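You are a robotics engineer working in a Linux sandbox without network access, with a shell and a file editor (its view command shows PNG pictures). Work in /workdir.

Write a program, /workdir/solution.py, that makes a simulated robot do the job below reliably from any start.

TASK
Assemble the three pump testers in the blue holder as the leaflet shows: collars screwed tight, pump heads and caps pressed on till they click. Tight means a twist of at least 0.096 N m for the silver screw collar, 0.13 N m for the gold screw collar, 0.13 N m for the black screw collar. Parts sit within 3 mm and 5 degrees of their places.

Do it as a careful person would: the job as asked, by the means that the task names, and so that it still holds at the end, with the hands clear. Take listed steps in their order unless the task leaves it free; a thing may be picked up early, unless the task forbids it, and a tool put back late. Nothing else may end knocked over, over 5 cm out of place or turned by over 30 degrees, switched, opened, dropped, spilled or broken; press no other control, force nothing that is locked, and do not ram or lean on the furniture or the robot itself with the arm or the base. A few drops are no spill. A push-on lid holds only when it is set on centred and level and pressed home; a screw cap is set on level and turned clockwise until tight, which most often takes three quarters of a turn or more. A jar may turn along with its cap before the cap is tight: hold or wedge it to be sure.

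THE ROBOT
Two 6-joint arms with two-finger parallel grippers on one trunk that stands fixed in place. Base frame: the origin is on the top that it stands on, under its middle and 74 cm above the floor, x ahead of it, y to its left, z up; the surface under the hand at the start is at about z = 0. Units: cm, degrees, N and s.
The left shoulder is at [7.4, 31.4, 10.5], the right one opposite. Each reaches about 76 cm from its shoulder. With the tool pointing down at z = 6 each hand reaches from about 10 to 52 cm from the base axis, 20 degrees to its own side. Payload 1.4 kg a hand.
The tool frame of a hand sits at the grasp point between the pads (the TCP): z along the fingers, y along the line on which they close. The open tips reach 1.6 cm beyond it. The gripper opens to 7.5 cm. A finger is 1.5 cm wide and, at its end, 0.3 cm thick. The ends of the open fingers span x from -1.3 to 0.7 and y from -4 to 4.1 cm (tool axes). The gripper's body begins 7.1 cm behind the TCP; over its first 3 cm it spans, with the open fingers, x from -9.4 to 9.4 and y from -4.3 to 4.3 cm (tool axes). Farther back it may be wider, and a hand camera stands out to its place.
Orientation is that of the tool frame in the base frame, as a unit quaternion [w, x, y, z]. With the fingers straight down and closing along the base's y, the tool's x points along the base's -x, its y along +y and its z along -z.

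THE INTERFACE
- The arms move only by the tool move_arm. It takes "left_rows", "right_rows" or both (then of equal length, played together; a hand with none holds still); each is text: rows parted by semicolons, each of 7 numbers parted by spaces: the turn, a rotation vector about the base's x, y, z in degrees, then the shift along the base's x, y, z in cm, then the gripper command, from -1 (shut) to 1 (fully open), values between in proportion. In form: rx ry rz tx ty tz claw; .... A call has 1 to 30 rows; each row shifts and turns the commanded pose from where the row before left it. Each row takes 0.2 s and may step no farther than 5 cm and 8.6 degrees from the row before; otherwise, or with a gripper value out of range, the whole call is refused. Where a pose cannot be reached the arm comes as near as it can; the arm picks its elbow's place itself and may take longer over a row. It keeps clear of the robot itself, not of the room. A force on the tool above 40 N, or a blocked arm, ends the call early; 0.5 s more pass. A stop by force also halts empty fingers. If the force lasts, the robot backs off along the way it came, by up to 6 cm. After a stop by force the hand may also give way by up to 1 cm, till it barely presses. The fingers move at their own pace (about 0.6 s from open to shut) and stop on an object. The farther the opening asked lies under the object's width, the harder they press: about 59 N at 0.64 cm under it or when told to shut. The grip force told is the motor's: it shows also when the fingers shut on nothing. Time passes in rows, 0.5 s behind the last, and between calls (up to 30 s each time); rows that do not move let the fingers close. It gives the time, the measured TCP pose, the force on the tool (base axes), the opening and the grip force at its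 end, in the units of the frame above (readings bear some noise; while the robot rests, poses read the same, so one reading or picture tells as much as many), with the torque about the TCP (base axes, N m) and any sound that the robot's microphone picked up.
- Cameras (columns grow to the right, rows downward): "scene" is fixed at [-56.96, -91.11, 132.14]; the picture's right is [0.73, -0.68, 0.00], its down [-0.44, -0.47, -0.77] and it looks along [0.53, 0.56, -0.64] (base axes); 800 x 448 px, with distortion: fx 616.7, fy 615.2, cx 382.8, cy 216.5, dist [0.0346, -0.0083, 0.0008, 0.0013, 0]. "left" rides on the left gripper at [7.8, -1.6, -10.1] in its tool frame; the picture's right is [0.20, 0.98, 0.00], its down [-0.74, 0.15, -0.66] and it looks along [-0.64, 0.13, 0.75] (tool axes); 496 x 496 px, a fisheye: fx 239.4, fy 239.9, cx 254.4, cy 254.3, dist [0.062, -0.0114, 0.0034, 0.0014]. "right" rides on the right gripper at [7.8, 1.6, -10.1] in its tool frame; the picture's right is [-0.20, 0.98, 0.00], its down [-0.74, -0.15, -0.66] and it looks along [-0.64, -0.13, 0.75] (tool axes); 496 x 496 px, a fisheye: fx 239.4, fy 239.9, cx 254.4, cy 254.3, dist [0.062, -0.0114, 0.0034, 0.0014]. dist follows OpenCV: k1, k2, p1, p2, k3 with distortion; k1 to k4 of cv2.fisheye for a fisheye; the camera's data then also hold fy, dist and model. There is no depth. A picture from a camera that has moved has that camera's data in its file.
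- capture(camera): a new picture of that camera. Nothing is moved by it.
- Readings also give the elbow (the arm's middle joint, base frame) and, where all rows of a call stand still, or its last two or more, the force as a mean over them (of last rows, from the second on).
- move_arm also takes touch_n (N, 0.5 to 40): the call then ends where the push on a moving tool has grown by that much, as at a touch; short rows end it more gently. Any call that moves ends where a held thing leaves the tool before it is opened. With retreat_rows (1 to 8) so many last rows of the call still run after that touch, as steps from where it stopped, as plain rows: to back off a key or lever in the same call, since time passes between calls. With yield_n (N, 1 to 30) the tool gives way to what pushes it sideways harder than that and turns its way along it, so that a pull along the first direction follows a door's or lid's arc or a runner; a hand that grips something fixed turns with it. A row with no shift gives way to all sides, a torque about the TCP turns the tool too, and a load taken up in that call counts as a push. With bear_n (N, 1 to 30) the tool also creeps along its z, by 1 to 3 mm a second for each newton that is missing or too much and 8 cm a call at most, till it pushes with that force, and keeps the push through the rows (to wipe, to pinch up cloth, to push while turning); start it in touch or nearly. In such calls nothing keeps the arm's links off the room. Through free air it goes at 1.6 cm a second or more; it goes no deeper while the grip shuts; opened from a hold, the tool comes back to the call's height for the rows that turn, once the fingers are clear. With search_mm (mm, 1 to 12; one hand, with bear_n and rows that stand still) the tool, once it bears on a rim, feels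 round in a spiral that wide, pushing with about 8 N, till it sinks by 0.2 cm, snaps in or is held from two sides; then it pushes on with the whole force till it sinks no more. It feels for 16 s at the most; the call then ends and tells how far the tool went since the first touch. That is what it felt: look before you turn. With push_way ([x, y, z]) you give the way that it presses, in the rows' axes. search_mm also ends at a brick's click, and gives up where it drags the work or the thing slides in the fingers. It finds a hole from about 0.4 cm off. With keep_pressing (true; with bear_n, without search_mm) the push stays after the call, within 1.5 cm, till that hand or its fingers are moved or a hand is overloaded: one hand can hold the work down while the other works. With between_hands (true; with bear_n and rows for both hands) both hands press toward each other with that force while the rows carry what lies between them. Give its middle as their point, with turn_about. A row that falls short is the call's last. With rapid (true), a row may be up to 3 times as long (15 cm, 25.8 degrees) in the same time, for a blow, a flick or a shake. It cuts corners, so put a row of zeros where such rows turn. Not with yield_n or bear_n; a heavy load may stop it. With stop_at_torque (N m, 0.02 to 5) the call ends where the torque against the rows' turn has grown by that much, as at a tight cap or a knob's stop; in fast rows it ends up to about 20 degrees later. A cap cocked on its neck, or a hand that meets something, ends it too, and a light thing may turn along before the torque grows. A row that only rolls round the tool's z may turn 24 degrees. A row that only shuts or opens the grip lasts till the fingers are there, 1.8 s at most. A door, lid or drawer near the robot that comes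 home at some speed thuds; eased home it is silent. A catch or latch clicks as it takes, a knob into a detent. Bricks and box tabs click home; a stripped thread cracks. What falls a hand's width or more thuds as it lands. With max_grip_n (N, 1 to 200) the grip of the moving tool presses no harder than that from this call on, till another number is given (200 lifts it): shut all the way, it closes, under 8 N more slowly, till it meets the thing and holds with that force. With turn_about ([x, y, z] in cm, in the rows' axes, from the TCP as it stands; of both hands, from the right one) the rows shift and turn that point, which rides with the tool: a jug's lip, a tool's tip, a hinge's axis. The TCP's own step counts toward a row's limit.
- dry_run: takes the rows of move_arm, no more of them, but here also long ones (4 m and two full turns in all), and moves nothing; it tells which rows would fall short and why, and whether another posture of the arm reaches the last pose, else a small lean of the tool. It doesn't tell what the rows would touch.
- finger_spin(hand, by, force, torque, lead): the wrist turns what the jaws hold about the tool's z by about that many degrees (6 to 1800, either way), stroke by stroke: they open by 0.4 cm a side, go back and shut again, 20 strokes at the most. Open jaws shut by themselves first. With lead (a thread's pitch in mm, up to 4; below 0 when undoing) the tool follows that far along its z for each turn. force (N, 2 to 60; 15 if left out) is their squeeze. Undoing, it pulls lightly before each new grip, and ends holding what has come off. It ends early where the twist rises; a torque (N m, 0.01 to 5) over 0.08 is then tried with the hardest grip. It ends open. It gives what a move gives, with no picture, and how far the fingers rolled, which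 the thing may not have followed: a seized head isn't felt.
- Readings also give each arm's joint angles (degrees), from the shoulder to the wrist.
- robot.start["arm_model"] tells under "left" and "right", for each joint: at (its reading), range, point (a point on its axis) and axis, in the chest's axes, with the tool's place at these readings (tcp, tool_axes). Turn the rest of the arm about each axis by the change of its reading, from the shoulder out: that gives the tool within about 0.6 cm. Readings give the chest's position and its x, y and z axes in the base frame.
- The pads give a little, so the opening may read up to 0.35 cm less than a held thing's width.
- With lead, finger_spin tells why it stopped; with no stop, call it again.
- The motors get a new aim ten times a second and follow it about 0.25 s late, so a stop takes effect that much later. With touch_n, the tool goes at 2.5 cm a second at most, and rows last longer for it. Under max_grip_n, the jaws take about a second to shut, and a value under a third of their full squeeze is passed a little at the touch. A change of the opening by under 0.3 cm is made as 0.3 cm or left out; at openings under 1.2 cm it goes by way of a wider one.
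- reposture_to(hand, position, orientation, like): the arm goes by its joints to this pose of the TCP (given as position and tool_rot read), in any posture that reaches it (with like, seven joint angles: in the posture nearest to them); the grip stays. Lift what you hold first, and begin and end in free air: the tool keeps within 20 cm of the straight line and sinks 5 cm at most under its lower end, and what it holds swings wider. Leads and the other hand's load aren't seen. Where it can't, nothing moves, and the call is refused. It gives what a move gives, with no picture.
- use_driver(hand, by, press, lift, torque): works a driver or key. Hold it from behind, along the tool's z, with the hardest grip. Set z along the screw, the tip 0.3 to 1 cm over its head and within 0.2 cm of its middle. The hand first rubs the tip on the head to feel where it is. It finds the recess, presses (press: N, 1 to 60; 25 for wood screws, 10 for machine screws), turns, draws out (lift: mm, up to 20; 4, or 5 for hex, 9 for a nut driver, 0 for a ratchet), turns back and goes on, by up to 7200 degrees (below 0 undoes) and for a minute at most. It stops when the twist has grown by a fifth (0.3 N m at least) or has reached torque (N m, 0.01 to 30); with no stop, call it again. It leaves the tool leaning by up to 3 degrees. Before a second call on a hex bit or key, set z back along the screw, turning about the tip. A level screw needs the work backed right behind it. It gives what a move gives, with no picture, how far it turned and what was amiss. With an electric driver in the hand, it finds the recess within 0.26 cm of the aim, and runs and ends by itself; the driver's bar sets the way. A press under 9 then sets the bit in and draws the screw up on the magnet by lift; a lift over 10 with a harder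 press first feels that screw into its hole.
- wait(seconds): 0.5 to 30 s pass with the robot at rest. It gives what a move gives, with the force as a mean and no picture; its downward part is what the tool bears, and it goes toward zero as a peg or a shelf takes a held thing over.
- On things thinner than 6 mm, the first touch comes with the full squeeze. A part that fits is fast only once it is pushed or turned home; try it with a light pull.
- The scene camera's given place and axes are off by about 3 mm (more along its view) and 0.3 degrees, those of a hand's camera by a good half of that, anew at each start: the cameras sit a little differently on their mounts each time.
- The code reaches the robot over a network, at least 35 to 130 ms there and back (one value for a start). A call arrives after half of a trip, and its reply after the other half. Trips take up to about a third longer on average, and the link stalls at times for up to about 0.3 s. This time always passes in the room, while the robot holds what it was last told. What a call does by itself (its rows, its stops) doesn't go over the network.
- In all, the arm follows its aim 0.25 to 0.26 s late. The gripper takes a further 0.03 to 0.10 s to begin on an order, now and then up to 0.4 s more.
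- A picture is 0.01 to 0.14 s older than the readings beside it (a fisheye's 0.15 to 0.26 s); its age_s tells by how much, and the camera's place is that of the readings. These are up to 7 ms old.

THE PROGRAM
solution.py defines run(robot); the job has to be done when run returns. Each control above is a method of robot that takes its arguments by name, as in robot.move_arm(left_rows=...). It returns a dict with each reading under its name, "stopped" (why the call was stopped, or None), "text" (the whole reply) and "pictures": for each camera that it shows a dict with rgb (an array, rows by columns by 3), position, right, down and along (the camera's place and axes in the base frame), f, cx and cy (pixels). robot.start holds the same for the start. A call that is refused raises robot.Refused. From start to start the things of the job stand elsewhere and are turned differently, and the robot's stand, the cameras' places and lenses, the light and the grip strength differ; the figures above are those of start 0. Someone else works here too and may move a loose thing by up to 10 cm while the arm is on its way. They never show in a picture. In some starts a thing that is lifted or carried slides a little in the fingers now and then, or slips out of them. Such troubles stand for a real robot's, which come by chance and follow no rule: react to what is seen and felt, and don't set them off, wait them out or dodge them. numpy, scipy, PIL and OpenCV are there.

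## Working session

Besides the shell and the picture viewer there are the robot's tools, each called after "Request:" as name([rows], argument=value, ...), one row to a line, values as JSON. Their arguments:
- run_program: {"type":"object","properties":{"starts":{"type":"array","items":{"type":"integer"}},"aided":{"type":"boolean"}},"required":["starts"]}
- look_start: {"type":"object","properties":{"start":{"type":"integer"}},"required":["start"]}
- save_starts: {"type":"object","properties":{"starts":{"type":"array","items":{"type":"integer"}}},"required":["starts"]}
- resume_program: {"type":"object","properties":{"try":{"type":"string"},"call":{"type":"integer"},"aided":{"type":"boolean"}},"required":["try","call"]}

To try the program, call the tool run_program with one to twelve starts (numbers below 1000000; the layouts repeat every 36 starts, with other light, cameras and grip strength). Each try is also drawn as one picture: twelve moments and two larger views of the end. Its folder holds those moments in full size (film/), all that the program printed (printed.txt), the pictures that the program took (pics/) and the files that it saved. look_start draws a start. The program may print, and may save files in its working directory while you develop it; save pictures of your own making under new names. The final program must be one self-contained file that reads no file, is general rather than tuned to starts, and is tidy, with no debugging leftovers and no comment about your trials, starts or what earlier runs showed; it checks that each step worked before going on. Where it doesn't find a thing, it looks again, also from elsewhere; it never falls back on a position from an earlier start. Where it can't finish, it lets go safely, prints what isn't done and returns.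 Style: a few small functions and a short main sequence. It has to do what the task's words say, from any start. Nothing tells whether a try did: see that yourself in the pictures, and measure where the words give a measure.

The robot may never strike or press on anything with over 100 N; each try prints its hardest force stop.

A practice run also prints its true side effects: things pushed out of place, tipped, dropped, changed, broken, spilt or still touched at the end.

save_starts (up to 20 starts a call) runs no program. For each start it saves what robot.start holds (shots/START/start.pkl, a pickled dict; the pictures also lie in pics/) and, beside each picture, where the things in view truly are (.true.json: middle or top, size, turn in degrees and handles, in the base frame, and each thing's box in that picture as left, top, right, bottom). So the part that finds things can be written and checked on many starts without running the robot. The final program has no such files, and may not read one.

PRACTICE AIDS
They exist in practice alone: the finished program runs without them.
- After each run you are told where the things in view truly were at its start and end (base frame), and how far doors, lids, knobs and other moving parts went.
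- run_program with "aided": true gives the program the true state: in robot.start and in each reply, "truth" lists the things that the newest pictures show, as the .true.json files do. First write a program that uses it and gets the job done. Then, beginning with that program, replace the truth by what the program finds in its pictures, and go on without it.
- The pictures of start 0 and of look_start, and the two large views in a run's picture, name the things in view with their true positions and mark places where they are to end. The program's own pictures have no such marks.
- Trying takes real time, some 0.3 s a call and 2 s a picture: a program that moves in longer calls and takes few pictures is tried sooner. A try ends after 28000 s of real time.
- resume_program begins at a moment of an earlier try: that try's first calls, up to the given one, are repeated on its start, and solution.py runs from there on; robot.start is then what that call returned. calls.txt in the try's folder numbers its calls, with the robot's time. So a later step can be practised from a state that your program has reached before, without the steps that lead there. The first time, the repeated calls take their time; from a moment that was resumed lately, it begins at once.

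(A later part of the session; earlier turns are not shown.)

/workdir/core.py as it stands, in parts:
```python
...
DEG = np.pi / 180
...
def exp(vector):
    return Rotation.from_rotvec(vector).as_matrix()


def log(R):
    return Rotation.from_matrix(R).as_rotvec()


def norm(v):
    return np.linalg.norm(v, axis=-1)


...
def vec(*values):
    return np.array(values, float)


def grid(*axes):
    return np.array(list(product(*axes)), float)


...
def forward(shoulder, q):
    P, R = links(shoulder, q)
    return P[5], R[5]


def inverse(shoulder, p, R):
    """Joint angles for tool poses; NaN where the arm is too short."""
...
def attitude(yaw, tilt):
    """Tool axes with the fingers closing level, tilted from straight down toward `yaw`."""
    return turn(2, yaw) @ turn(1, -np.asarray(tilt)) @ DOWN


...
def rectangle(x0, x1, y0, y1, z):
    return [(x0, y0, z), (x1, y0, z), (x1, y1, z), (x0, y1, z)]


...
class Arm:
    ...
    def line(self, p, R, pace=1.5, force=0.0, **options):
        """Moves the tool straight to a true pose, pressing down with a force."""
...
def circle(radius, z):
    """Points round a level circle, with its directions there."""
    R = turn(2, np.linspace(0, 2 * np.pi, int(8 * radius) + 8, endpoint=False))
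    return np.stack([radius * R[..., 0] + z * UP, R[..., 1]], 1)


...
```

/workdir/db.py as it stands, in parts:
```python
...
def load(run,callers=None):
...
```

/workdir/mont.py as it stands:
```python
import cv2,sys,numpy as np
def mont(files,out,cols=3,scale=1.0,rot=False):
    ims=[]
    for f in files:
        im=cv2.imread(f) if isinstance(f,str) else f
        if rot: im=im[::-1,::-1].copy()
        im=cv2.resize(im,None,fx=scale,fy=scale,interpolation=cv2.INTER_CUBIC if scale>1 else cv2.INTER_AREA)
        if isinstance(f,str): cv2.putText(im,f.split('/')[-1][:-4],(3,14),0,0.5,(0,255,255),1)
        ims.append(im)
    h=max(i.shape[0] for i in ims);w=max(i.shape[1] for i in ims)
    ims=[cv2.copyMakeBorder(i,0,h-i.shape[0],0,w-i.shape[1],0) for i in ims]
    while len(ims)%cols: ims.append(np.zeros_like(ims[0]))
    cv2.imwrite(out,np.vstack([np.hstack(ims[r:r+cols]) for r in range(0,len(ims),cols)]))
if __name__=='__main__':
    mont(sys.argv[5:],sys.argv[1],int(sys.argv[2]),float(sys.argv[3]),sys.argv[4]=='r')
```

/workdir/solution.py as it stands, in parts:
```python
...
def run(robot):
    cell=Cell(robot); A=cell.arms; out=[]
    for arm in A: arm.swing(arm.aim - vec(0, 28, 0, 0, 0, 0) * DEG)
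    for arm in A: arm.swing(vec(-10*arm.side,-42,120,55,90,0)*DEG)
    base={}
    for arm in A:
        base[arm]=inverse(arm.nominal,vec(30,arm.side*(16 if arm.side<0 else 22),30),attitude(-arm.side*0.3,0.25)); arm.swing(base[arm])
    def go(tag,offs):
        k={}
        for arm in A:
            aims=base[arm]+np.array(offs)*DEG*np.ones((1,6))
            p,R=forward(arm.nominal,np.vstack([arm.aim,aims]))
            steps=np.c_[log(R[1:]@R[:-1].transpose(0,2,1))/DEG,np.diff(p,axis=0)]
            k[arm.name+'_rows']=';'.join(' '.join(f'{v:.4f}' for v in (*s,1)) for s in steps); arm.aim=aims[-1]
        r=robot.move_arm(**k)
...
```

Request:
run_program(starts=[8,19])

```text
start 8: the program crashed; ended at 9 s after 7 calls; force stops 0; side effects: none; picture: runs/018_start8/film.png
truly, at the start (base frame, cm): serum tester bottle middle [23.7, -30.2, 4.1], turned 106.0 degrees; short dip tube pump middle [38.0, 23.0, 8.5], turned -90.0 degrees; foundation tester bottle middle [24.4, -15.4, 4.6], turned 154.0 degrees; medium dip tube pump middle [38.0, 35.0, 8.0], turned -90.0 degrees; cleanser tester bottle middle [16.4, -46.8, 5.3], turned 94.0 degrees; long dip tube pump middle [38.0, 29.0, 7.3], turned -90.0 degrees; silver screw collar middle [19.0, -36.6, 0.9], turned 144.0 degrees; silver pump head middle [13.8, 33.4, 0.8], turned 65.0 degrees; silver rimmed cap middle [21.6, 14.8, 1.4], turned -132.0 degrees; gold screw collar middle [40.0, -10.9, 0.9], turned 102.0 degrees; gold pump head middle [13.1, 21.5, 0.8], turned 108.0 degrees; gold rimmed cap middle [14.9, 0.9, 1.6], turned -13.0 degrees; black screw collar middle [15.9, -11.7, 0.9], turned -18.0 degrees; black pump head middle [23.4, 32.3, 0.8], turned -111.0 degrees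; black rimmed cap middle [31.9, -39.1, 1.8], turned 144.0 degrees; tester leaflet middle [54.1, -23.4, 13.3], turned -90.0 degrees
truly, at the end (base frame, cm): serum tester bottle middle [23.7, -30.2, 4.1], turned 106.0 degrees; short dip tube pump middle [38.0, 23.0, 8.5], turned -90.0 degrees; foundation tester bottle middle [24.4, -15.4, 4.6], turned 154.0 degrees; medium dip tube pump middle [38.0, 35.0, 8.0], turned -90.0 degrees; cleanser tester bottle middle [16.4, -46.8, 5.3], turned 94.0 degrees; long dip tube pump middle [38.0, 29.0, 7.3], turned -90.0 degrees; silver screw collar middle [19.0, -36.6, 0.9], turned 144.0 degrees; silver pump head middle [13.8, 33.4, 0.8], turned 65.0 degrees; silver rimmed cap middle [21.6, 14.8, 1.4], turned -132.0 degrees; gold screw collar middle [40.0, -10.9, 0.9], turned 102.0 degrees; gold pump head middle [13.1, 21.5, 0.8], turned 108.0 degrees; gold rimmed cap middle [14.9, 0.9, 1.6], turned -13.0 degrees; black screw collar middle [15.9, -11.7, 0.9], turned -18.0 degrees; black pump head middle [23.4, 32.3, 0.8], turned -111.0 degrees; black rimmed cap middle [31.9, -39.1, 1.8], turned 144.0 degrees; carton leaflet middle [50.6, 21.0, 13.3], turned 90.0 degrees
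Traceback (most recent call last):
  File "solution.py", line 23, in run
    for x in np.r_[np.arange(0,2.6,0.15),np.arange(2.4,-1,-0.15)]: go('stair',[x*S])
                                                                   ~~^^^^^^^^^^^^^^^
  File "solution.py", line 18, in go
    r=robot.move_arm(**k)
Refused: row 1 steps farther than a row can; nothing moved

start 19: the program crashed; ended at 9 s after 7 calls; force stops 0; side effects: none; picture: runs/018_start19/film.png
truly, at the start (base frame, cm): serum tester bottle middle [21.0, -18.0, 4.1], turned -156.0 degrees; short dip tube pump middle [38.0, 38.0, 8.5], turned -90.0 degrees; foundation tester bottle middle [33.9, -39.7, 4.6], turned 45.0 degrees; medium dip tube pump middle [38.0, 50.0, 8.0], turned -90.0 degrees; cleanser tester bottle middle [31.0, -15.8, 5.3], turned -156.0 degrees; long dip tube pump middle [38.0, 44.0, 7.3], turned -90.0 degrees; silver screw collar middle [10.7, -9.3, 0.9], turned -125.0 degrees; silver pump head middle [29.2, 32.5, 0.8], turned 1.0 degrees; silver rimmed cap middle [16.9, 9.5, 1.4], turned 87.0 degrees; gold screw collar middle [27.9, -22.4, 0.9], turned 170.0 degrees; gold pump head middle [22.6, 34.9, 0.8], turned 28.0 degrees; gold rimmed cap middle [15.0, 16.7, 1.6], turned -100.0 degrees; black screw collar middle [13.9, 0.2, 0.9], turned 141.0 degrees; black pump head middle [19.5, 24.1, 0.8], turned 162.0 degrees; black rimmed cap middle [34.2, -28.4, 1.8], turned 40.0 degrees; tester leaflet middle [53.4, -10.0, 13.3], turned -90.0 degrees
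truly, at the end (base frame, cm): serum tester bottle middle [21.0, -18.0, 4.1], turned -156.0 degrees; short dip tube pump middle [38.0, 38.0, 8.5], turned -90.0 degrees; foundation tester bottle middle [33.9, -39.7, 4.6], turned 45.0 degrees; medium dip tube pump middle [38.0, 50.0, 8.0], turned -90.0 degrees; cleanser tester bottle middle [31.0, -15.8, 5.3], turned -156.0 degrees; long dip tube pump middle [38.0, 44.0, 7.3], turned -90.0 degrees; silver screw collar middle [10.7, -9.3, 0.9], turned -125.0 degrees; silver pump head middle [29.2, 32.5, 0.8], turned 1.0 degrees; silver rimmed cap middle [16.9, 9.5, 1.4], turned 87.0 degrees; gold screw collar middle [27.9, -22.4, 0.9], turned 170.0 degrees; gold pump head middle [22.6, 34.9, 0.8], turned 28.0 degrees; gold rimmed cap middle [15.0, 16.7, 1.6], turned -100.0 degrees; black screw collar middle [13.9, 0.2, 0.9], turned 141.0 degrees; black pump head middle [19.5, 24.1, 0.8], turned 162.0 degrees; black rimmed cap middle [34.2, -28.4, 1.8], turned 40.0 degrees; carton leaflet middle [50.6, 36.0, 13.3], turned 90.0 degrees
Traceback (most recent call last):
  File "solution.py", line 23, in run
    for x in np.r_[np.arange(0,2.6,0.15),np.arange(2.4,-1,-0.15)]: go('stair',[x*S])
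                                                                   ~~^^^^^^^^^^^^^^^
  File "solution.py", line 18, in go
    r=robot.move_arm(**k)
Refused: row 1 steps farther than a row can; nothing moved
```

```bash
cd /workdir; python3 -c "
from core import *
for s in (1,-1):
  for z,t in((30,.25),(27,.6),(24,.6)): print(inverse(vec(6,30*s,10.5),vec(28,s*(16 if s<0 else 18),z),attitude(-s*0.3,t))/DEG)
"; sed -i 's/vec(30,arm.side\*(16 if arm.side<0 else 22),30),attitude(-arm.side\*0.3,0.25)/vec(30,arm.side*17,22),attitude(-arm.side*0.3,0.4)/' solution.py; python3 -c "
from core import *
for s in (1,-1): print(inverse(vec(6,30*s,10.5),vec(30,s*17,22),attitude(-s*0.3,0.4))/DEG)
"
```

```text
[-28.54299657   7.48691246  51.70528534 106.75298109  87.20815572
 -11.01004442]
[-31.97013756 -17.25795893  88.21108801  75.56238829  81.71724685
 -12.2858475 ]
[-31.97013756 -20.52314837  98.03995857  68.99870716  81.71724685
 -12.2858475 ]
[ 32.38487283  10.21082244  48.34125296 107.60523779  93.7182723
  14.744617  ]
[ 36.69903891 -14.90773409  86.54139883  75.55020051 100.86976621
  16.30070061]
[ 36.69903891 -18.11630311  96.43991307  68.86025529 100.86976621
  16.30070061]
[-29.52951937  -7.38426813  89.78925296  75.15321398  85.22582066
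 -11.39313582]
[29.52951937 -7.38426813 89.78925296 75.15321398 94.77417934 11.39313582]
```

Request:
run_program(starts=[8,19], aided=true)

```text
start 8: the program ran to its end; ended at 253 s after 111 calls; force stops 0; side effects: none; picture: runs/019_start8/film.png
truly, at the start (base frame, cm): serum tester bottle middle [23.7, -30.2, 4.1], turned 106.0 degrees; short dip tube pump middle [38.0, 23.0, 8.5], turned -90.0 degrees; foundation tester bottle middle [24.4, -15.4, 4.6], turned 154.0 degrees; medium dip tube pump middle [38.0, 35.0, 8.0], turned -90.0 degrees; cleanser tester bottle middle [16.4, -46.8, 5.3], turned 94.0 degrees; long dip tube pump middle [38.0, 29.0, 7.3], turned -90.0 degrees; silver screw collar middle [19.0, -36.6, 0.9], turned 144.0 degrees; silver pump head middle [13.8, 33.4, 0.8], turned 65.0 degrees; silver rimmed cap middle [21.6, 14.8, 1.4], turned -132.0 degrees; gold screw collar middle [40.0, -10.9, 0.9], turned 102.0 degrees; gold pump head middle [13.1, 21.5, 0.8], turned 108.0 degrees; gold rimmed cap middle [14.9, 0.9, 1.6], turned -13.0 degrees; black screw collar middle [15.9, -11.7, 0.9], turned -18.0 degrees; black pump head middle [23.4, 32.3, 0.8], turned -111.0 degrees; black rimmed cap middle [31.9, -39.1, 1.8], turned 144.0 degrees; tester leaflet middle [54.1, -23.4, 13.3], turned -90.0 degrees
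truly, at the end (base frame, cm): serum tester bottle middle [23.7, -30.2, 4.1], turned 106.0 degrees; short dip tube pump middle [38.0, 23.0, 8.5], turned -90.0 degrees; foundation tester bottle middle [24.4, -15.4, 4.6], turned 154.0 degrees; medium dip tube pump middle [38.0, 35.0, 8.0], turned -90.0 degrees; cleanser tester bottle middle [16.4, -46.8, 5.3], turned 94.0 degrees; long dip tube pump middle [38.0, 29.0, 7.3], turned -90.0 degrees; silver screw collar middle [19.0, -36.6, 0.9], turned 144.0 degrees; silver pump head middle [13.8, 33.4, 0.8], turned 65.0 degrees; silver rimmed cap middle [21.6, 14.8, 1.4], turned -132.0 degrees; gold screw collar middle [40.0, -10.9, 0.9], turned 102.0 degrees; gold pump head middle [13.1, 21.5, 0.8], turned 108.0 degrees; gold rimmed cap middle [14.9, 0.9, 1.6], turned -13.0 degrees; black screw collar middle [15.9, -11.7, 0.9], turned -18.0 degrees; black pump head middle [23.4, 32.3, 0.8], turned -111.0 degrees; black rimmed cap middle [31.9, -39.1, 1.8], turned 144.0 degrees; carton leaflet middle [50.6, 21.0, 13.3], turned 90.0 degrees
[]

start 19: the program ran to its end; ended at 253 s after 111 calls; force stops 0; side effects: none; picture: runs/019_start19/film.png
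truly, at the start (base frame, cm): serum tester bottle middle [21.0, -18.0, 4.1], turned -156.0 degrees; short dip tube pump middle [38.0, 38.0, 8.5], turned -90.0 degrees; foundation tester bottle middle [33.9, -39.7, 4.6], turned 45.0 degrees; medium dip tube pump middle [38.0, 50.0, 8.0], turned -90.0 degrees; cleanser tester bottle middle [31.0, -15.8, 5.3], turned -156.0 degrees; long dip tube pump middle [38.0, 44.0, 7.3], turned -90.0 degrees; silver screw collar middle [10.7, -9.3, 0.9], turned -125.0 degrees; silver pump head middle [29.2, 32.5, 0.8], turned 1.0 degrees; silver rimmed cap middle [16.9, 9.5, 1.4], turned 87.0 degrees; gold screw collar middle [27.9, -22.4, 0.9], turned 170.0 degrees; gold pump head middle [22.6, 34.9, 0.8], turned 28.0 degrees; gold rimmed cap middle [15.0, 16.7, 1.6], turned -100.0 degrees; black screw collar middle [13.9, 0.2, 0.9], turned 141.0 degrees; black pump head middle [19.5, 24.1, 0.8], turned 162.0 degrees; black rimmed cap middle [34.2, -28.4, 1.8], turned 40.0 degrees; tester leaflet middle [53.4, -10.0, 13.3], turned -90.0 degrees
truly, at the end (base frame, cm): serum tester bottle middle [21.0, -18.0, 4.1], turned -156.0 degrees; short dip tube pump middle [38.0, 38.0, 8.5], turned -90.0 degrees; foundation tester bottle middle [33.9, -39.7, 4.6], turned 45.0 degrees; medium dip tube pump middle [38.0, 50.0, 8.0], turned -90.0 degrees; cleanser tester bottle middle [31.0, -15.8, 5.3], turned -156.0 degrees; long dip tube pump middle [38.0, 44.0, 7.3], turned -90.0 degrees; silver screw collar middle [10.7, -9.3, 0.9], turned -125.0 degrees; silver pump head middle [29.2, 32.5, 0.8], turned 1.0 degrees; silver rimmed cap middle [16.9, 9.5, 1.4], turned 87.0 degrees; gold screw collar middle [27.9, -22.4, 0.9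], turned 170.0 degrees; gold pump head middle [22.6, 34.9, 0.8], turned 28.0 degrees; gold rimmed cap middle [15.0, 16.7, 1.6], turned -100.0 degrees; black screw collar middle [13.9, 0.2, 0.9], turned 141.0 degrees; black pump head middle [19.5, 24.1, 0.8], turned 162.0 degrees; black rimmed cap middle [34.2, -28.4, 1.8], turned 40.0 degrees; tester leaflet middle [53.4, -10.0, 13.3], turned -90.0 degrees
[]
```

```bash
cd /workdir; cat > j2.py <<'E'
import pickle,numpy as np,matplotlib; matplotlib.use('Agg'); import matplotlib.pyplot as plt
np.set_printoptions(linewidth=220,suppress=True,precision=2)
import sys
fig,ax=plt.subplots(4,6,figsize=(18,10))
for r,run in enumerate(sys.argv[1:]):
    o=pickle.load(open(f'runs/{run}/exp.pkl','rb'))
    for a in (0,1):
        s=[e for e in o if e[0]=='stair']
        for j in range(6): ax[2*r+a,j].plot([e[1][-1,j] for e in s],[e[2][a][j] for e in s],'.-'); ax[2*r+a,j].grid()
        for tag in dict.fromkeys(e[0] for e in o):
            if tag=='stair': continue
            d=np.array([e[1][-1]-e[2][a] for e in o if e[0]==tag])
            print(run,a,f'{tag:10}','mean',d.mean(0),'sd',d.std(0))
plt.tight_layout(); plt.savefig('v/j2.png',dpi=70)
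E
python3 j2.py 019_start8 019_start19
```

```text
Traceback (most recent call last):
  File "/workdir/j2.py", line 1, in <module>
    import pickle,numpy as np,matplotlib; matplotlib.use('Agg'); import matplotlib.pyplot as plt
    ^^^^^^^^^^^^^^^^^^^^^^^^^^^^^^^^^^^^
ModuleNotFoundError: No module named 'matplotlib'
```

```bash
cd /workdir; cat > j2.py <<'E'
import pickle,numpy as np,cv2
from mont import mont
np.set_printoptions(linewidth=220,suppress=True,precision=2)
import sys
ims=[]
for r,run in enumerate(sys.argv[1:]):
    o=pickle.load(open(f'runs/{run}/exp.pkl','rb'))
    for a in (0,1):
        s=[e for e in o if e[0]=='stair']
        for j in range(6 if s else 0):
            sg=-1 if j==2 else 1
            im=np.full((240,240,3),255,np.uint8); P=np.array([(sg*e[1][-1,j],sg*e[2][a][j]) for e in s]); U=np.int32((P*[1,-1]+[1.2,2.8])*60)
            cv2.line(im,(0,240),(240,0),(200,200,200)); cv2.polylines(im,[U],False,(200,0,0))
            for u in U: cv2.circle(im,tuple(u),2,(0,0,200),-1)
            cv2.rectangle(im,(0,0),(239,239),(0,0,0)); ims.append(im)
        for tag in dict.fromkeys(e[0] for e in o):
            if tag=='stair': continue
            d=np.array([e[1][-1]-e[2][a] for e in o if e[0]==tag])
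            print(run,a,f'{tag:10}','mean',d.mean(0),'sd',d.std(0))
if ims: mont(ims,'v/j2.png',6)
E
python3 j2.py 019_start8 019_start19
```

```text
019_start8 0 same       mean [ 0.3   0.56 -0.61  0.63  0.48  0.32] sd [0.11 0.18 0.2  0.1  0.11 0.18]
019_start8 0 sameslow   mean [ 0.32  0.58 -0.61  0.74  0.59  0.4 ] sd [0.2  0.13 0.14 0.12 0.16 0.2 ]
019_start8 0 steady0.8  mean [ 0.25 -0.03  0.07 -0.09  0.28  0.28] sd [0.1  0.14 0.22 0.18 0.09 0.13]
019_start8 0 steady1.3  mean [ 0.33  0.19 -0.19  0.22  0.39  0.41] sd [0.2  0.17 0.25 0.17 0.18 0.21]
019_start8 0 steady2.0  mean [ 0.32  0.52 -0.4   0.26  0.45  0.43] sd [0.21 0.17 0.22 0.16 0.17 0.16]
019_start8 0 decay      mean [ 0.06 -0.07  0.25 -0.25  0.23  0.08] sd [0.15 0.09 0.1  0.13 0.1  0.16]
019_start8 0 decay2     mean [-0.01 -0.16  0.25 -0.22  0.11 -0.04] sd [0.14 0.13 0.21 0.16 0.04 0.14]
019_start8 1 same       mean [ 0.21  0.6  -0.72  0.64  0.48  0.33] sd [0.17 0.22 0.25 0.16 0.15 0.13]
019_start8 1 sameslow   mean [ 0.09  0.62 -0.65  0.61  0.53  0.29] sd [0.13 0.23 0.25 0.18 0.17 0.13]
019_start8 1 steady0.8  mean [-0.11  0.13 -0.08 -0.05  0.11  0.  ] sd [0.09 0.09 0.17 0.1  0.15 0.09]
019_start8 1 steady1.3  mean [-0.01  0.35 -0.35  0.2   0.14  0.03] sd [0.16 0.16 0.21 0.21 0.09 0.17]
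019_start8 1 steady2.0  mean [ 0.01  0.67 -0.7   0.56  0.33  0.07] sd [0.27 0.21 0.32 0.19 0.18 0.26]
019_start8 1 decay      mean [-0.31  0.16 -0.21  0.12 -0.08 -0.34] sd [0.14 0.1  0.09 0.09 0.08 0.13]
019_start8 1 decay2     mean [-0.35  0.11 -0.31  0.17 -0.03 -0.22] sd [0.16 0.09 0.12 0.12 0.13 0.15]
019_start19 0 same       mean [ 0.31  0.45 -0.6   0.59  0.64  0.48] sd [0.11 0.1  0.12 0.13 0.12 0.12]
019_start19 0 sameslow   mean [ 0.38  0.46 -0.63  0.67  0.79  0.49] sd [0.27 0.07 0.14 0.16 0.29 0.2 ]
019_start19 0 steady0.8  mean [ 0.24 -0.07  0.09 -0.07  0.34  0.39] sd [0.13 0.12 0.18 0.18 0.18 0.1 ]
019_start19 0 steady1.3  mean [ 0.35  0.12 -0.07  0.07  0.41  0.5 ] sd [0.1  0.13 0.16 0.12 0.15 0.14]
019_start19 0 steady2.0  mean [ 0.43  0.41 -0.33  0.15  0.59  0.56] sd [0.09 0.12 0.18 0.16 0.1  0.12]
019_start19 0 decay      mean [ 0.09 -0.19  0.39 -0.39  0.3   0.22] sd [0.08 0.08 0.14 0.12 0.09 0.08]
019_start19 0 decay2     mean [-0.   -0.29  0.52 -0.48  0.23  0.08] sd [0.11 0.12 0.19 0.15 0.05 0.11]
019_start19 1 same       mean [ 0.29  0.38 -0.57  0.49  0.43  0.47] sd [0.12 0.11 0.2  0.15 0.18 0.12]
019_start19 1 sameslow   mean [ 0.28  0.62 -0.77  0.61  0.62  0.47] sd [0.09 0.21 0.22 0.22 0.14 0.18]
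019_start19 1 steady0.8  mean [-0.22  0.17 -0.14  0.03  0.01 -0.06] sd [0.09 0.1  0.12 0.14 0.13 0.1 ]
019_start19 1 steady1.3  mean [-0.09  0.35 -0.23  0.1   0.19  0.1 ] sd [0.13 0.14 0.17 0.09 0.17 0.16]
019_start19 1 steady2.0  mean [ 0.09  0.55 -0.55  0.27  0.34  0.24] sd [0.17 0.07 0.08 0.11 0.18 0.13]
019_start19 1 decay      mean [-0.34  0.08 -0.14 -0.   -0.13 -0.22] sd [0.07 0.09 0.12 0.12 0.07 0.11]
019_start19 1 decay2     mean [-0.32  0.06 -0.3   0.08 -0.13 -0.3 ] sd [0.12 0.11 0.15 0.14 0.11 0.1 ]
```

View /workdir/v/j2.png

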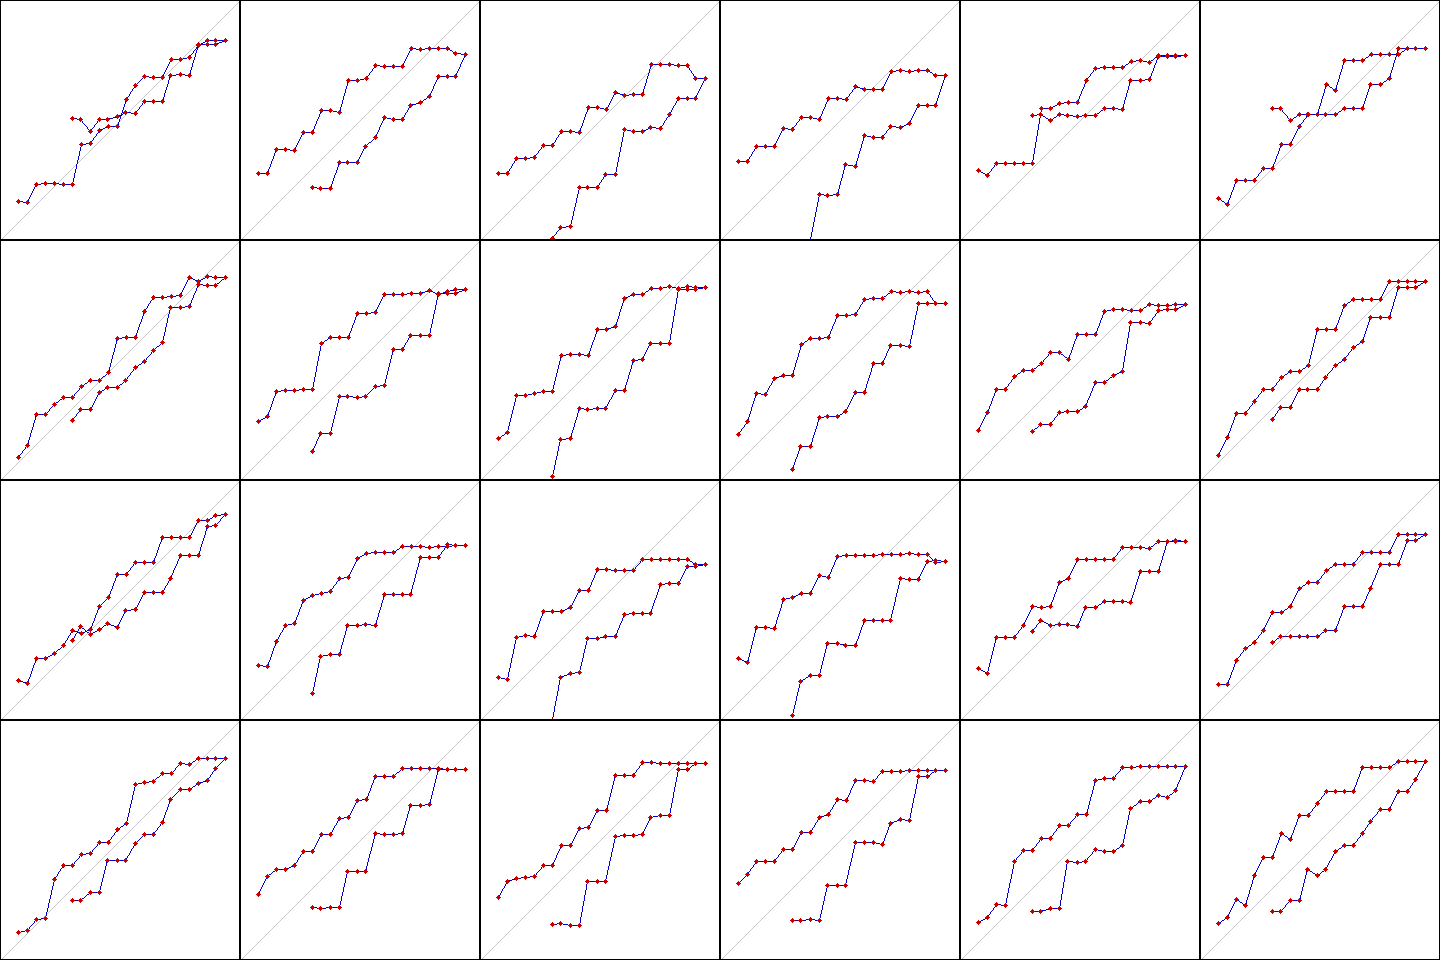

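```bash
cd /workdir; cat > j3.py <<'E'
from core import *
import pickle
np.set_printoptions(linewidth=220,suppress=True,precision=2)
o=pickle.load(open('runs/019_start8/exp.pkl','rb'))
for a in (0,1):
    side=(1,-1)[a]; sh=vec(6,30*side,10.5); base=inverse(sh,vec(30,side*17,22),attitude(-side*0.3,0.4)); last=None
    for e in o:
        if e[0] not in('stair','same'): continue
        p,R=forward(sh,base+e[1][-1]*DEG); P,Q=forward(sh,base+e[2][a]*DEG)
        if last is not None: print(e[0],e[1][-1,0].round(2),'dq',e[2][a]-last,'lag',e[1][-1]-e[2][a],'dp',p-P,'dr',log(R@Q.T)/DEG,'cmd step %.2f %.2f'%(norm(p-lp),norm(log(R@lR.T))/DEG))
        last=e[2][a]; lp,lR=p,R
    print()
E
python3 j3.py
```

```text
stair 0.15 dq [-0.02 -0.02 -0.19  0.23  0.01 -0.  ] lag [-0.66  0.49 -1.15  1.4  -0.74 -0.84] dp [-0.23 -0.06  0.24] dr [0.64 0.42 0.4 ] cmd step 0.04 0.19
stair 0.3 dq [-0.2  -0.01 -0.02 -0.01 -0.1  -0.2 ] lag [-0.31  0.65 -1.28  1.56 -0.49 -0.49] dp [-0.18  0.05  0.22] dr [0.66 0.65 0.33] cmd step 0.04 0.19
stair 0.45 dq [ 0.2   0.44 -0.65  0.81  0.1   0.1 ] lag [-0.36  0.35 -0.78  0.89 -0.44 -0.44] dp [-0.12 -0.02  0.16] dr [0.42 0.26 0.21] cmd step 0.04 0.19
stair 0.6 dq [ 0.01 -0.   -0.01 -0.01 -0.    0.  ] lag [-0.22  0.51 -0.92  1.05 -0.28 -0.29] dp [-0.1   0.01  0.14] dr [0.43 0.47 0.16] cmd step 0.04 0.19
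stair 0.75 dq [ 0.04 -0.01  0.    0.01 -0.03  0.01] lag [-0.11  0.66 -1.08  1.19 -0.11 -0.15] dp [-0.09  0.01  0.14] dr [0.41 0.65 0.07] cmd step 0.04 0.19
stair 0.9 dq [ 0.07  0.27 -0.22  0.51  0.02 -0.  ] lag [-0.03  0.54 -1.01  0.84  0.03  0.01] dp [ 0.01 -0.03  0.19] dr [ 0.16  0.34 -0.05] cmd step 0.04 0.19
stair 1.05 dq [-0.02  0.14  0.   -0.04  0.01 -0.  ] lag [ 0.13  0.54 -1.16  1.02  0.17  0.16] dp [-0.    0.03  0.25] dr [ 0.11  0.41 -0.08] cmd step 0.04 0.19
stair 1.2 dq [ 0.18  0.34 -0.75  0.51  0.11  0.1 ] lag [ 0.1   0.36 -0.56  0.66  0.21  0.21] dp [-0.06  0.03  0.06] dr [ 0.12  0.47 -0.17] cmd step 0.04 0.19
stair 1.35 dq [ 0.01 -0.04  0.04 -0.02 -0.01  0.  ] lag [ 0.24  0.54 -0.75  0.83  0.36  0.36] dp [-0.03  0.06  0.06] dr [ 0.13  0.67 -0.23] cmd step 0.04 0.19
stair 1.5 dq [ 0.01  0.01 -0.   -0.01 -0.    0.  ] lag [ 0.38  0.69 -0.89  0.99  0.52  0.51] dp [-0.01  0.09  0.05] dr [ 0.13  0.86 -0.28] cmd step 0.04 0.19
stair 1.65 dq [ 0.43  0.24 -0.07  0.18  0.48  0.41] lag [ 0.11  0.6  -0.97  0.96  0.18  0.25] dp [-0.02  0.03  0.13] dr [ 0.21  0.57 -0.2 ] cmd step 0.04 0.19
stair 1.8 dq [ 0.01  0.04  0.02 -0.02 -0.01  0.  ] lag [ 0.25  0.72 -1.14  1.13  0.34  0.4 ] dp [-0.01  0.06  0.15] dr [ 0.19  0.73 -0.25] cmd step 0.04 0.19
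stair 1.95 dq [-0.01  0.11 -0.23  0.07  0.01  0.1 ] lag [ 0.41  0.76 -1.06  1.21  0.48  0.46] dp [-0.04  0.12  0.09] dr [ 0.18  0.96 -0.19] cmd step 0.04 0.19
stair 2.1 dq [ 0.52  0.33 -0.27  0.31  0.39  0.5 ] lag [ 0.04  0.58 -0.95  1.05  0.24  0.1 ] dp [-0.09 -0.    0.12] dr [ 0.15  0.7  -0.14] cmd step 0.04 0.19
stair 2.25 dq [-0.01  0.   -0.   -0.    0.01 -0.  ] lag [ 0.2   0.73 -1.09  1.21  0.39  0.25] dp [-0.07  0.04  0.12] dr [ 0.15  0.88 -0.18] cmd step 0.04 0.19
stair 2.4 dq [0. 0. 0. 0. 0. 0.] lag [ 0.35  0.88 -1.24  1.36  0.54  0.4 ] dp [-0.05  0.07  0.11] dr [ 0.14  1.06 -0.22] cmd step 0.04 0.19
stair 2.55 dq [ 0.08  0.36 -0.33  0.51  0.01 -0.  ] lag [ 0.42  0.66 -1.06  1.    0.67  0.56] dp [0.01 0.05 0.15] dr [-0.11  0.76 -0.33] cmd step 0.04 0.18
stair 2.4 dq [-0.    0.02  0.   -0.01  0.   -0.  ] lag [ 0.28  0.5  -0.92  0.86  0.52  0.41] dp [-0.02  0.02  0.16] dr [-0.1   0.57 -0.29] cmd step 0.04 0.18
stair 2.25 dq [ 0.    0.1  -0.22  0.08 -0.   -0.  ] lag [ 0.13  0.25 -0.55  0.63  0.37  0.26] dp [-0.08  0.01  0.11] dr [-0.07  0.43 -0.25] cmd step 0.04 0.19
stair 2.1 dq [-0.09 -0.    0.    0.   -0.01 -0.1 ] lag [ 0.06  0.1  -0.4   0.48  0.23  0.21] dp [-0.08  0.02  0.11] dr [-0.04  0.24 -0.21] cmd step 0.04 0.19
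stair 1.95 dq [-0.19 -0.01 -0.02 -0.01 -0.11  0.  ] lag [ 0.1  -0.03 -0.23  0.33  0.19  0.05] dp [-0.08  0.04  0.1 ] dr [-0.11  0.14 -0.02] cmd step 0.04 0.19
stair 1.8 dq [-0.04 -0.    0.    0.    0.02 -0.01] lag [-0.01 -0.18 -0.08  0.18  0.01 -0.09] dp [-0.09  0.03  0.11] dr [-0.08 -0.06  0.07] cmd step 0.04 0.19
stair 1.65 dq [ 0.01  0.01 -0.   -0.01 -0.    0.  ] lag [-0.17 -0.34  0.07  0.04 -0.13 -0.24] dp [-0.12 -0.01  0.11] dr [-0.08 -0.23  0.11] cmd step 0.04 0.19
stair 1.5 dq [-0.3 -0.3  0.5 -0.3 -0.1 -0.1] lag [-0.02 -0.19 -0.28  0.19 -0.18 -0.29] dp [-0.03  0.04  0.21] dr [-0.08 -0.29  0.32] cmd step 0.04 0.19
stair 1.35 dq [0. 0. 0. 0. 0. 0.] lag [-0.17 -0.34 -0.13  0.04 -0.33 -0.44] dp [-0.05  0.01  0.21] dr [-0.08 -0.47  0.36] cmd step 0.04 0.19
stair 1.2 dq [ 0.01  0.01  0.01  0.   -0.01  0.  ] lag [-0.33 -0.5   0.01 -0.11 -0.48 -0.59] dp [-0.07 -0.03  0.22] dr [-0.09 -0.67  0.4 ] cmd step 0.04 0.19
stair 1.05 dq [-0.16  0.02 -0.04  0.04 -0.03 -0.49] lag [-0.32 -0.66  0.2  -0.3  -0.6  -0.25] dp [-0.04  0.03  0.22] dr [ 0.04 -0.91  0.13] cmd step 0.04 0.19
stair 0.9 dq [-0.22 -0.22  0.27 -0.21 -0.19  0.1 ] lag [-0.25 -0.59  0.08 -0.25 -0.56 -0.5 ] dp [-0.02  0.02  0.24] dr [-0.07 -0.86  0.42] cmd step 0.04 0.19
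stair 0.75 dq [-0.45 -0.03 -0.02  0.   -0.37 -0.51] lag [ 0.05 -0.71  0.25 -0.4  -0.34 -0.14] dp [0.02 0.12 0.23] dr [-0.18 -0.89  0.31] cmd step 0.04 0.19
stair 0.6 dq [0. 0. 0. 0. 0. 0.] lag [-0.1  -0.86  0.4  -0.55 -0.49 -0.29] dp [0.   0.09 0.23] dr [-0.19 -1.08  0.35] cmd step 0.04 0.19
stair 0.45 dq [-0.07 -0.53  0.41 -0.35 -0.02 -0.2 ] lag [-0.18 -0.48  0.14 -0.36 -0.63 -0.24] dp [0.06 0.06 0.18] dr [ 0.09 -0.86  0.28] cmd step 0.04 0.19
stair 0.3 dq [-0.21  0.03 -0.02  0.04 -0.09 -0.3 ] lag [-0.11 -0.66  0.31 -0.54 -0.68 -0.09] dp [0.08 0.11 0.18] dr [ 0.09 -1.07  0.22] cmd step 0.04 0.19
stair 0.15 dq [-0.01 -0.    0.    0.    0.01 -0.  ] lag [-0.25 -0.81  0.46 -0.7  -0.84 -0.24] dp [0.07 0.09 0.19] dr [ 0.09 -1.26  0.28] cmd step 0.04 0.19
stair 0.0 dq [-0.67 -0.36  0.23 -0.2  -0.92 -0.4 ] lag [ 0.28 -0.59  0.38 -0.65 -0.08  0.01] dp [0.12 0.11 0.13] dr [-0.36 -0.78  0.3 ] cmd step 0.04 0.19
stair -0.15 dq [-0.01 -0.01  0.    0.01  0.   -0.  ] lag [ 0.13 -0.74  0.53 -0.81 -0.23 -0.14] dp [0.11 0.08 0.13] dr [-0.37 -0.97  0.35] cmd step 0.04 0.19
stair -0.3 dq [ 0.02 -0.29  0.2  -0.31 -0.01 -0.2 ] lag [-0.04 -0.6   0.47 -0.65 -0.37 -0.09] dp [0.07 0.06 0.09] dr [-0.12 -0.83  0.19] cmd step 0.04 0.19
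stair -0.45 dq [ 0.    0.01  0.01  0.    0.   -0.  ] lag [-0.19 -0.76  0.62 -0.8  -0.52 -0.24] dp [0.05 0.02 0.1 ] dr [-0.14 -1.03  0.24] cmd step 0.04 0.19
stair -0.6 dq [-0.01 -0.01  0.    0.01  0.   -0.  ] lag [-0.33 -0.9   0.76 -0.96 -0.67 -0.39] dp [ 0.03 -0.01  0.11] dr [-0.16 -1.22  0.29] cmd step 0.04 0.19
stair -0.75 dq [-0.31 -0.38  0.25 -0.26 -0.2  -0.4 ] lag [-0.17 -0.67  0.66 -0.85 -0.63 -0.14] dp [0.09 0.05 0.05] dr [ 0.01 -1.02  0.2 ] cmd step 0.04 0.19
stair -0.9 dq [ 0.02 -0.01  0.    0.01  0.09  0.1 ] lag [-0.34 -0.81  0.8  -1.01 -0.87 -0.39] dp [0.08 0.02 0.05] dr [ 0.03 -1.23  0.36] cmd step 0.04 0.19
same 0.01 dq [ 0.11  0.1  -0.06 -0.16 -0.71 -0.2 ] lag [ 0.45  0.35 -0.32  0.41  0.59  0.64] dp [ 0.02  0.1  -0.03] dr [-0.02  0.58 -0.36] cmd step 0.29 1.47
same 0.26 dq [ 0.48 -0.71  0.67 -1.02  0.61  0.5 ] lag [ 0.23  0.63 -0.67  0.69  0.33  0.24] dp [ 0.02  0.02 -0.01] dr [ 0.14  0.68 -0.12] cmd step 0.17 0.89
same -0.14 dq [-0.42  0.49 -0.31  0.4  -0.59 -0.1 ] lag [ 0.25  0.44 -0.56  0.63  0.43  0.23] dp [-0.02  0.03  0.02] dr [-0.    0.61 -0.13] cmd step 0.09 0.61
same -0.24 dq [-0.1  -0.27  0.11 -0.02  0.3   0.6 ] lag [ 0.25  0.29 -0.31  0.51  0.41  0.09] dp [-0.06  0.04 -0.02] dr [-0.04  0.6   0.  ] cmd step 0.16 0.66
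same 0.37 dq [ 0.43 -0.11  0.35 -0.24 -0.42 -0.19] lag [ 0.43  0.77 -0.83  0.75  0.56  0.28] dp [0.07 0.03 0.  ] dr [-0.01  0.82 -0.05] cmd step 0.39 0.78
same 0.01 dq [-0.3  -0.59  0.16  0.45  0.3  -0.1 ] lag [ 0.37  0.87 -0.93  0.69  0.63  0.34] dp [ 0.11 -0.04  0.02] dr [-0.06  0.8  -0.19] cmd step 0.42 0.58
same -0.37 dq [-0.21  0.55 -0.26 -0.61  0.3   0.1 ] lag [ 0.19  0.65 -0.8   0.73  0.35  0.19] dp [ 0.03 -0.01  0.04] dr [ 0.08  0.64 -0.12] cmd step 0.39 0.51
same 0.07 dq [ 0.3   0.01 -0.05  0.54 -0.3  -0.1 ] lag [ 0.34  0.43 -0.44  0.55  0.54  0.21] dp [-0.02  0.03 -0.02] dr [-0.09  0.69 -0.06] cmd step 0.37 0.71
same -0.28 dq [-0.39  0.23  0.1   0.08 -0.3  -0.4 ] lag [ 0.37  0.65 -0.67  0.69  0.59  0.65] dp [ 0.03  0.05 -0.02] dr [ 0.1   0.78 -0.45] cmd step 0.18 0.67
same -0.25 dq [ 0.32 -0.43 -0.03  0.1   0.79  0.  ] lag [ 0.09  0.49 -0.51  0.65  0.35  0.38] dp [-0.06 -0.   -0.02] dr [ 0.17  0.66 -0.4 ] cmd step 0.30 0.74

stair 0.15 dq [ 0.19  0.3  -0.61  0.39  0.11  0.2 ] lag [ 0.18  0.57 -0.67  0.78  0.43  0.14] dp [-0.02 -0.04  0.02] dr [-0.63  0.42 -0.12] cmd step 0.04 0.17
stair 0.3 dq [ 0.   -0.01 -0.01 -0.    0.   -0.  ] lag [ 0.33  0.73 -0.82  0.93  0.58  0.29] dp [-0.03 -0.    0.  ] dr [-0.77  0.51 -0.17] cmd step 0.04 0.17
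stair 0.45 dq [ 0.29  0.62 -0.51  0.47  0.21  0.3 ] lag [ 0.19  0.26 -0.45  0.61  0.52  0.14] dp [-0.05 -0.08  0.06] dr [-0.57  0.14 -0.14] cmd step 0.04 0.17
stair 0.6 dq [ 0.08 -0.    0.02  0.02  0.01 -0.  ] lag [ 0.26  0.41 -0.62  0.75  0.66  0.3 ] dp [-0.03 -0.07  0.07] dr [-0.69  0.2  -0.27] cmd step 0.04 0.17
stair 0.75 dq [ 0.   -0.01 -0.01 -0.    0.   -0.  ] lag [ 0.41  0.57 -0.76  0.9   0.81  0.45] dp [-0.04 -0.03  0.05] dr [-0.84  0.29 -0.31] cmd step 0.04 0.17
stair 0.9 dq [ 0.12  0.01 -0.    0.09  0.09  0.2 ] lag [ 0.44  0.72 -0.91  0.96  0.87  0.39] dp [-0.01 -0.02  0.06] dr [-0.94  0.3  -0.25] cmd step 0.04 0.17
stair 1.05 dq [ 0.22  0.18 -0.3   0.31  0.39  0.2 ] lag [ 0.37  0.68 -0.75  0.79  0.63  0.34] dp [-0.    0.02  0.01] dr [-0.74  0.36 -0.18] cmd step 0.04 0.17
stair 1.2 dq [ 0.1   0.   -0.   -0.01  0.    0.1 ] lag [ 0.42  0.83 -0.9   0.95  0.78  0.39] dp [0.01 0.01 0.01] dr [-0.92  0.43 -0.23] cmd step 0.04 0.17
stair 1.35 dq [ 0.18  0.6  -0.5   0.5   0.11  0.2 ] lag [ 0.39  0.38 -0.55  0.6   0.82  0.35] dp [-0.01 -0.03  0.06] dr [-0.75  0.02 -0.22] cmd step 0.04 0.17
stair 1.5 dq [ 0.13  0.   -0.   -0.01  0.08  0.1 ] lag [ 0.41  0.52 -0.7   0.76  0.88  0.39] dp [-0.   -0.04  0.06] dr [-0.87  0.12 -0.27] cmd step 0.04 0.17
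stair 1.65 dq [ 0.59  0.23 -0.28  0.29  0.81  0.4 ] lag [-0.03  0.44 -0.57  0.61  0.23  0.14] dp [ 0.02 -0.07  0.04] dr [-0.38  0.32 -0.24] cmd step 0.04 0.16
stair 1.8 dq [0. 0. 0. 0. 0. 0.] lag [ 0.12  0.59 -0.72  0.76  0.38  0.29] dp [ 0.01 -0.03  0.04] dr [-0.53  0.38 -0.28] cmd step 0.04 0.16
stair 1.95 dq [ 0.01  0.   -0.   -0.01 -0.01  0.  ] lag [ 0.26  0.74 -0.87  0.92  0.53  0.44] dp [-0.    0.    0.03] dr [-0.68  0.45 -0.34] cmd step 0.04 0.16
stair 2.1 dq [ 0.37  0.69 -0.9   0.7   0.22  0.5 ] lag [ 0.04  0.19 -0.12  0.36  0.47  0.09] dp [-0.01 -0.14 -0.05] dr [-0.57  0.15 -0.21] cmd step 0.04 0.16
stair 2.25 dq [-0.01 -0.    0.    0.01  0.01 -0.  ] lag [ 0.2   0.35 -0.27  0.51  0.61  0.25] dp [-0.03 -0.09 -0.05] dr [-0.71  0.22 -0.24] cmd step 0.04 0.16
stair 2.4 dq [0. 0. 0. 0. 0. 0.] lag [ 0.35  0.5  -0.42  0.66  0.76  0.4 ] dp [-0.04 -0.05 -0.05] dr [-0.85  0.28 -0.28] cmd step 0.04 0.16
stair 2.55 dq [ 0.12  0.07 -0.02  0.01  0.09  0.1 ] lag [ 0.38  0.58 -0.55  0.8   0.83  0.44] dp [-0.04 -0.06 -0.04] dr [-0.94  0.34 -0.32] cmd step 0.04 0.16
stair 2.4 dq [ 0.01  0.   -0.   -0.01 -0.01  0.  ] lag [ 0.22  0.43 -0.4   0.66  0.68  0.29] dp [-0.03 -0.1  -0.04] dr [-0.8   0.27 -0.29] cmd step 0.04 0.16
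stair 2.25 dq [ 0.01 -0.03 -0.02  0.21 -0.    0.  ] lag [ 0.06  0.3  -0.23  0.3   0.54  0.14] dp [ 0.06 -0.1  -0.04] dr [-0.58  0.07 -0.26] cmd step 0.04 0.16
stair 2.1 dq [-0.08 -0.05  0.03 -0.01 -0.01  0.  ] lag [-0.01  0.2  -0.11  0.17  0.4  -0.01] dp [ 0.06 -0.11 -0.05] dr [-0.46  0.03 -0.14] cmd step 0.04 0.16
stair 1.95 dq [ 0.07  0.06 -0.03  0.01  0.02 -0.01] lag [-0.23 -0.    0.07  0.01  0.23 -0.16] dp [ 0.07 -0.17 -0.03] dr [-0.28 -0.06 -0.16] cmd step 0.04 0.16
stair 1.8 dq [-0.31 -0.05  0.04 -0.01 -0.1  -0.3 ] lag [-0.07 -0.11  0.19 -0.13  0.17 -0.01] dp [ 0.03 -0.08 -0.03] dr [-0.12 -0.13 -0.12] cmd step 0.04 0.16
stair 1.65 dq [-0.01 -0.    0.    0.01  0.01 -0.  ] lag [-0.21 -0.25  0.34 -0.28  0.02 -0.16] dp [ 0.04 -0.11 -0.03] dr [ 0.03 -0.2  -0.07] cmd step 0.04 0.16
stair 1.5 dq [-0.01 -0.01  0.09 -0.1   0.01 -0.  ] lag [-0.35 -0.39  0.39 -0.33 -0.14 -0.3 ] dp [ 0.03 -0.15  0.01] dr [ 0.17 -0.24 -0.02] cmd step 0.04 0.16
stair 1.35 dq [0. 0. 0. 0. 0. 0.] lag [-0.5  -0.54  0.54 -0.48 -0.29 -0.45] dp [ 0.04 -0.19  0.01] dr [ 0.32 -0.31  0.03] cmd step 0.04 0.17
stair 1.2 dq [-0.24 -0.    0.08 -0.02 -0.03 -0.09] lag [-0.41 -0.69  0.62 -0.61 -0.4  -0.51] dp [ 0.01 -0.13  0.05] dr [ 0.49 -0.44  0.21] cmd step 0.04 0.17
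stair 1.05 dq [-0.42 -0.29  0.46 -0.25 -0.39 -0.41] lag [-0.13 -0.55  0.31 -0.52 -0.17 -0.26] dp [ 0.04 -0.02  0.13] dr [ 0.43 -0.59  0.17] cmd step 0.04 0.17
stair 0.9 dq [-0.01 -0.02  0.05 -0.03  0.01 -0.  ] lag [-0.27 -0.67  0.41 -0.63 -0.33 -0.41] dp [ 0.05 -0.05  0.14] dr [ 0.57 -0.66  0.23] cmd step 0.04 0.17
stair 0.75 dq [-0.01 -0.    0.    0.01  0.01 -0.  ] lag [-0.41 -0.82  0.56 -0.79 -0.48 -0.56] dp [ 0.06 -0.08  0.15] dr [ 0.72 -0.73  0.28] cmd step 0.04 0.17
stair 0.6 dq [-0.57 -0.4   0.43 -0.37 -0.42 -0.6 ] lag [ 0.01 -0.57  0.28 -0.57 -0.21 -0.11] dp [0.02 0.08 0.16] dr [ 0.56 -0.65  0.19] cmd step 0.04 0.17
stair 0.45 dq [-0.13  0.01 -0.   -0.01  0.12 -0.1 ] lag [-0.02 -0.73  0.43 -0.71 -0.48 -0.16] dp [-0.03  0.12  0.16] dr [ 0.83 -0.66  0.3 ] cmd step 0.04 0.17
stair 0.3 dq [0. 0. 0. 0. 0. 0.] lag [-0.17 -0.88  0.58 -0.86 -0.63 -0.31] dp [-0.02  0.08  0.16] dr [ 0.97 -0.74  0.35] cmd step 0.04 0.17
stair 0.15 dq [-0.11 -0.09  0.01 -0.1  -0.19 -0.1 ] lag [-0.2  -0.93  0.72 -0.91 -0.59 -0.35] dp [-0.02  0.04  0.13] dr [ 0.9  -0.74  0.34] cmd step 0.04 0.17
stair 0.0 dq [-0.17 -0.77  0.6  -0.52 -0.12 -0.19] lag [-0.18 -0.31  0.27 -0.54 -0.62 -0.31] dp [0.04 0.1  0.04] dr [ 0.67 -0.25  0.34] cmd step 0.04 0.17
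stair -0.15 dq [0. 0. 0. 0. 0. 0.] lag [-0.33 -0.46  0.42 -0.69 -0.77 -0.46] dp [0.05 0.07 0.05] dr [ 0.81 -0.33  0.38] cmd step 0.04 0.17
stair -0.3 dq [-0.12 -0.01  0.04 -0.05 -0.09 -0.21] lag [-0.36 -0.6   0.54 -0.79 -0.83 -0.4 ] dp [0.04 0.07 0.06] dr [ 0.94 -0.41  0.33] cmd step 0.04 0.17
stair -0.45 dq [-0.17 -0.01  0.03 -0.26 -0.22 -0.19] lag [-0.34 -0.74  0.66 -0.68 -0.77 -0.36] dp [-0.05  0.01  0.05] dr [ 0.85 -0.36  0.29] cmd step 0.04 0.17
stair -0.6 dq [ 0.01 -0.01  0.    0.01 -0.    0.  ] lag [-0.49 -0.88  0.8  -0.83 -0.91 -0.51] dp [-0.04 -0.03  0.06] dr [ 0.99 -0.45  0.33] cmd step 0.04 0.17
stair -0.75 dq [-0.51 -0.43  0.62 -0.46 -0.39 -0.4 ] lag [-0.13 -0.6   0.33 -0.53 -0.67 -0.26] dp [-0.05  0.1   0.14] dr [ 0.83 -0.43  0.37] cmd step 0.04 0.17
stair -0.9 dq [-0.21 -0.08  0.1  -0.23 -0.29 -0.3 ] lag [-0.07 -0.68  0.39 -0.45 -0.53 -0.11] dp [-0.1   0.08  0.14] dr [ 0.74 -0.43  0.24] cmd step 0.04 0.17
same 0.01 dq [ 0.5   0.28 -0.51  0.41 -0.4   0.3 ] lag [ 0.34  0.3  -0.28  0.4   0.62  0.43] dp [-0.03  0.   -0.02] dr [-0.55  0.14 -0.29] cmd step 0.29 1.33
same 0.26 dq [ 0.32 -0.78  0.74 -0.89  0.49  0.1 ] lag [ 0.28  0.65 -0.7   0.55  0.48  0.42] dp [0.06 0.07 0.02] dr [-0.47  0.26 -0.3 ] cmd step 0.17 0.90
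same -0.14 dq [-0.42  0.51 -0.34  0.25 -0.59 -0.  ] lag [ 0.3   0.44 -0.55  0.64  0.58  0.32] dp [-0.02 -0.02  0.03] dr [-0.6   0.23 -0.22] cmd step 0.10 0.63
same -0.24 dq [-0.18 -0.8   0.61 -0.29  0.29  0.4 ] lag [ 0.37  0.82 -0.81  0.78  0.57  0.37] dp [ 0.03  0.06 -0.02] dr [-0.71  0.48 -0.2 ] cmd step 0.15 0.68
same 0.37 dq [ 0.65  0.57 -0.31  0.32 -0.37 -0.01] lag [ 0.33  0.62 -0.67  0.46  0.69  0.37] dp [0.11 0.04 0.02] dr [-0.62  0.09 -0.28] cmd step 0.39 0.78
same 0.01 dq [-0.2  -0.85  0.54 -0.11  0.7  -0.2 ] lag [ 0.17  0.98 -1.15  0.96  0.35  0.53] dp [0.08 0.06 0.06] dr [-0.48  0.6  -0.46] cmd step 0.43 0.58
same -0.37 dq [-0.49  0.45 -0.15 -0.41 -0.11  0.1 ] lag [ 0.27  0.86 -1.13  0.8   0.48  0.38] dp [0.11 0.08 0.11] dr [-0.5   0.3  -0.26] cmd step 0.39 0.50
same 0.07 dq [ 0.6   0.05 -0.06  0.5   0.1   0.1 ] lag [ 0.11  0.6  -0.76  0.66  0.28  0.2 ] dp [0.04 0.01 0.06] dr [-0.4   0.33 -0.18] cmd step 0.37 0.72
same -0.28 dq [-0.38  0.59 -0.39  0.32 -0.52  0.  ] lag [ 0.13  0.46 -0.49  0.57  0.54  0.23] dp [ 0.03 -0.08 -0.  ] dr [-0.61  0.25 -0.29] cmd step 0.18 0.67
same -0.25 dq [ 0.39 -0.42  0.27 -0.01  0.91 -0.1 ] lag [-0.23  0.29 -0.63  0.63  0.18  0.07] dp [ 0.04 -0.16  0.13] dr [-0.27  0.18 -0.36] cmd step 0.31 0.72
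```

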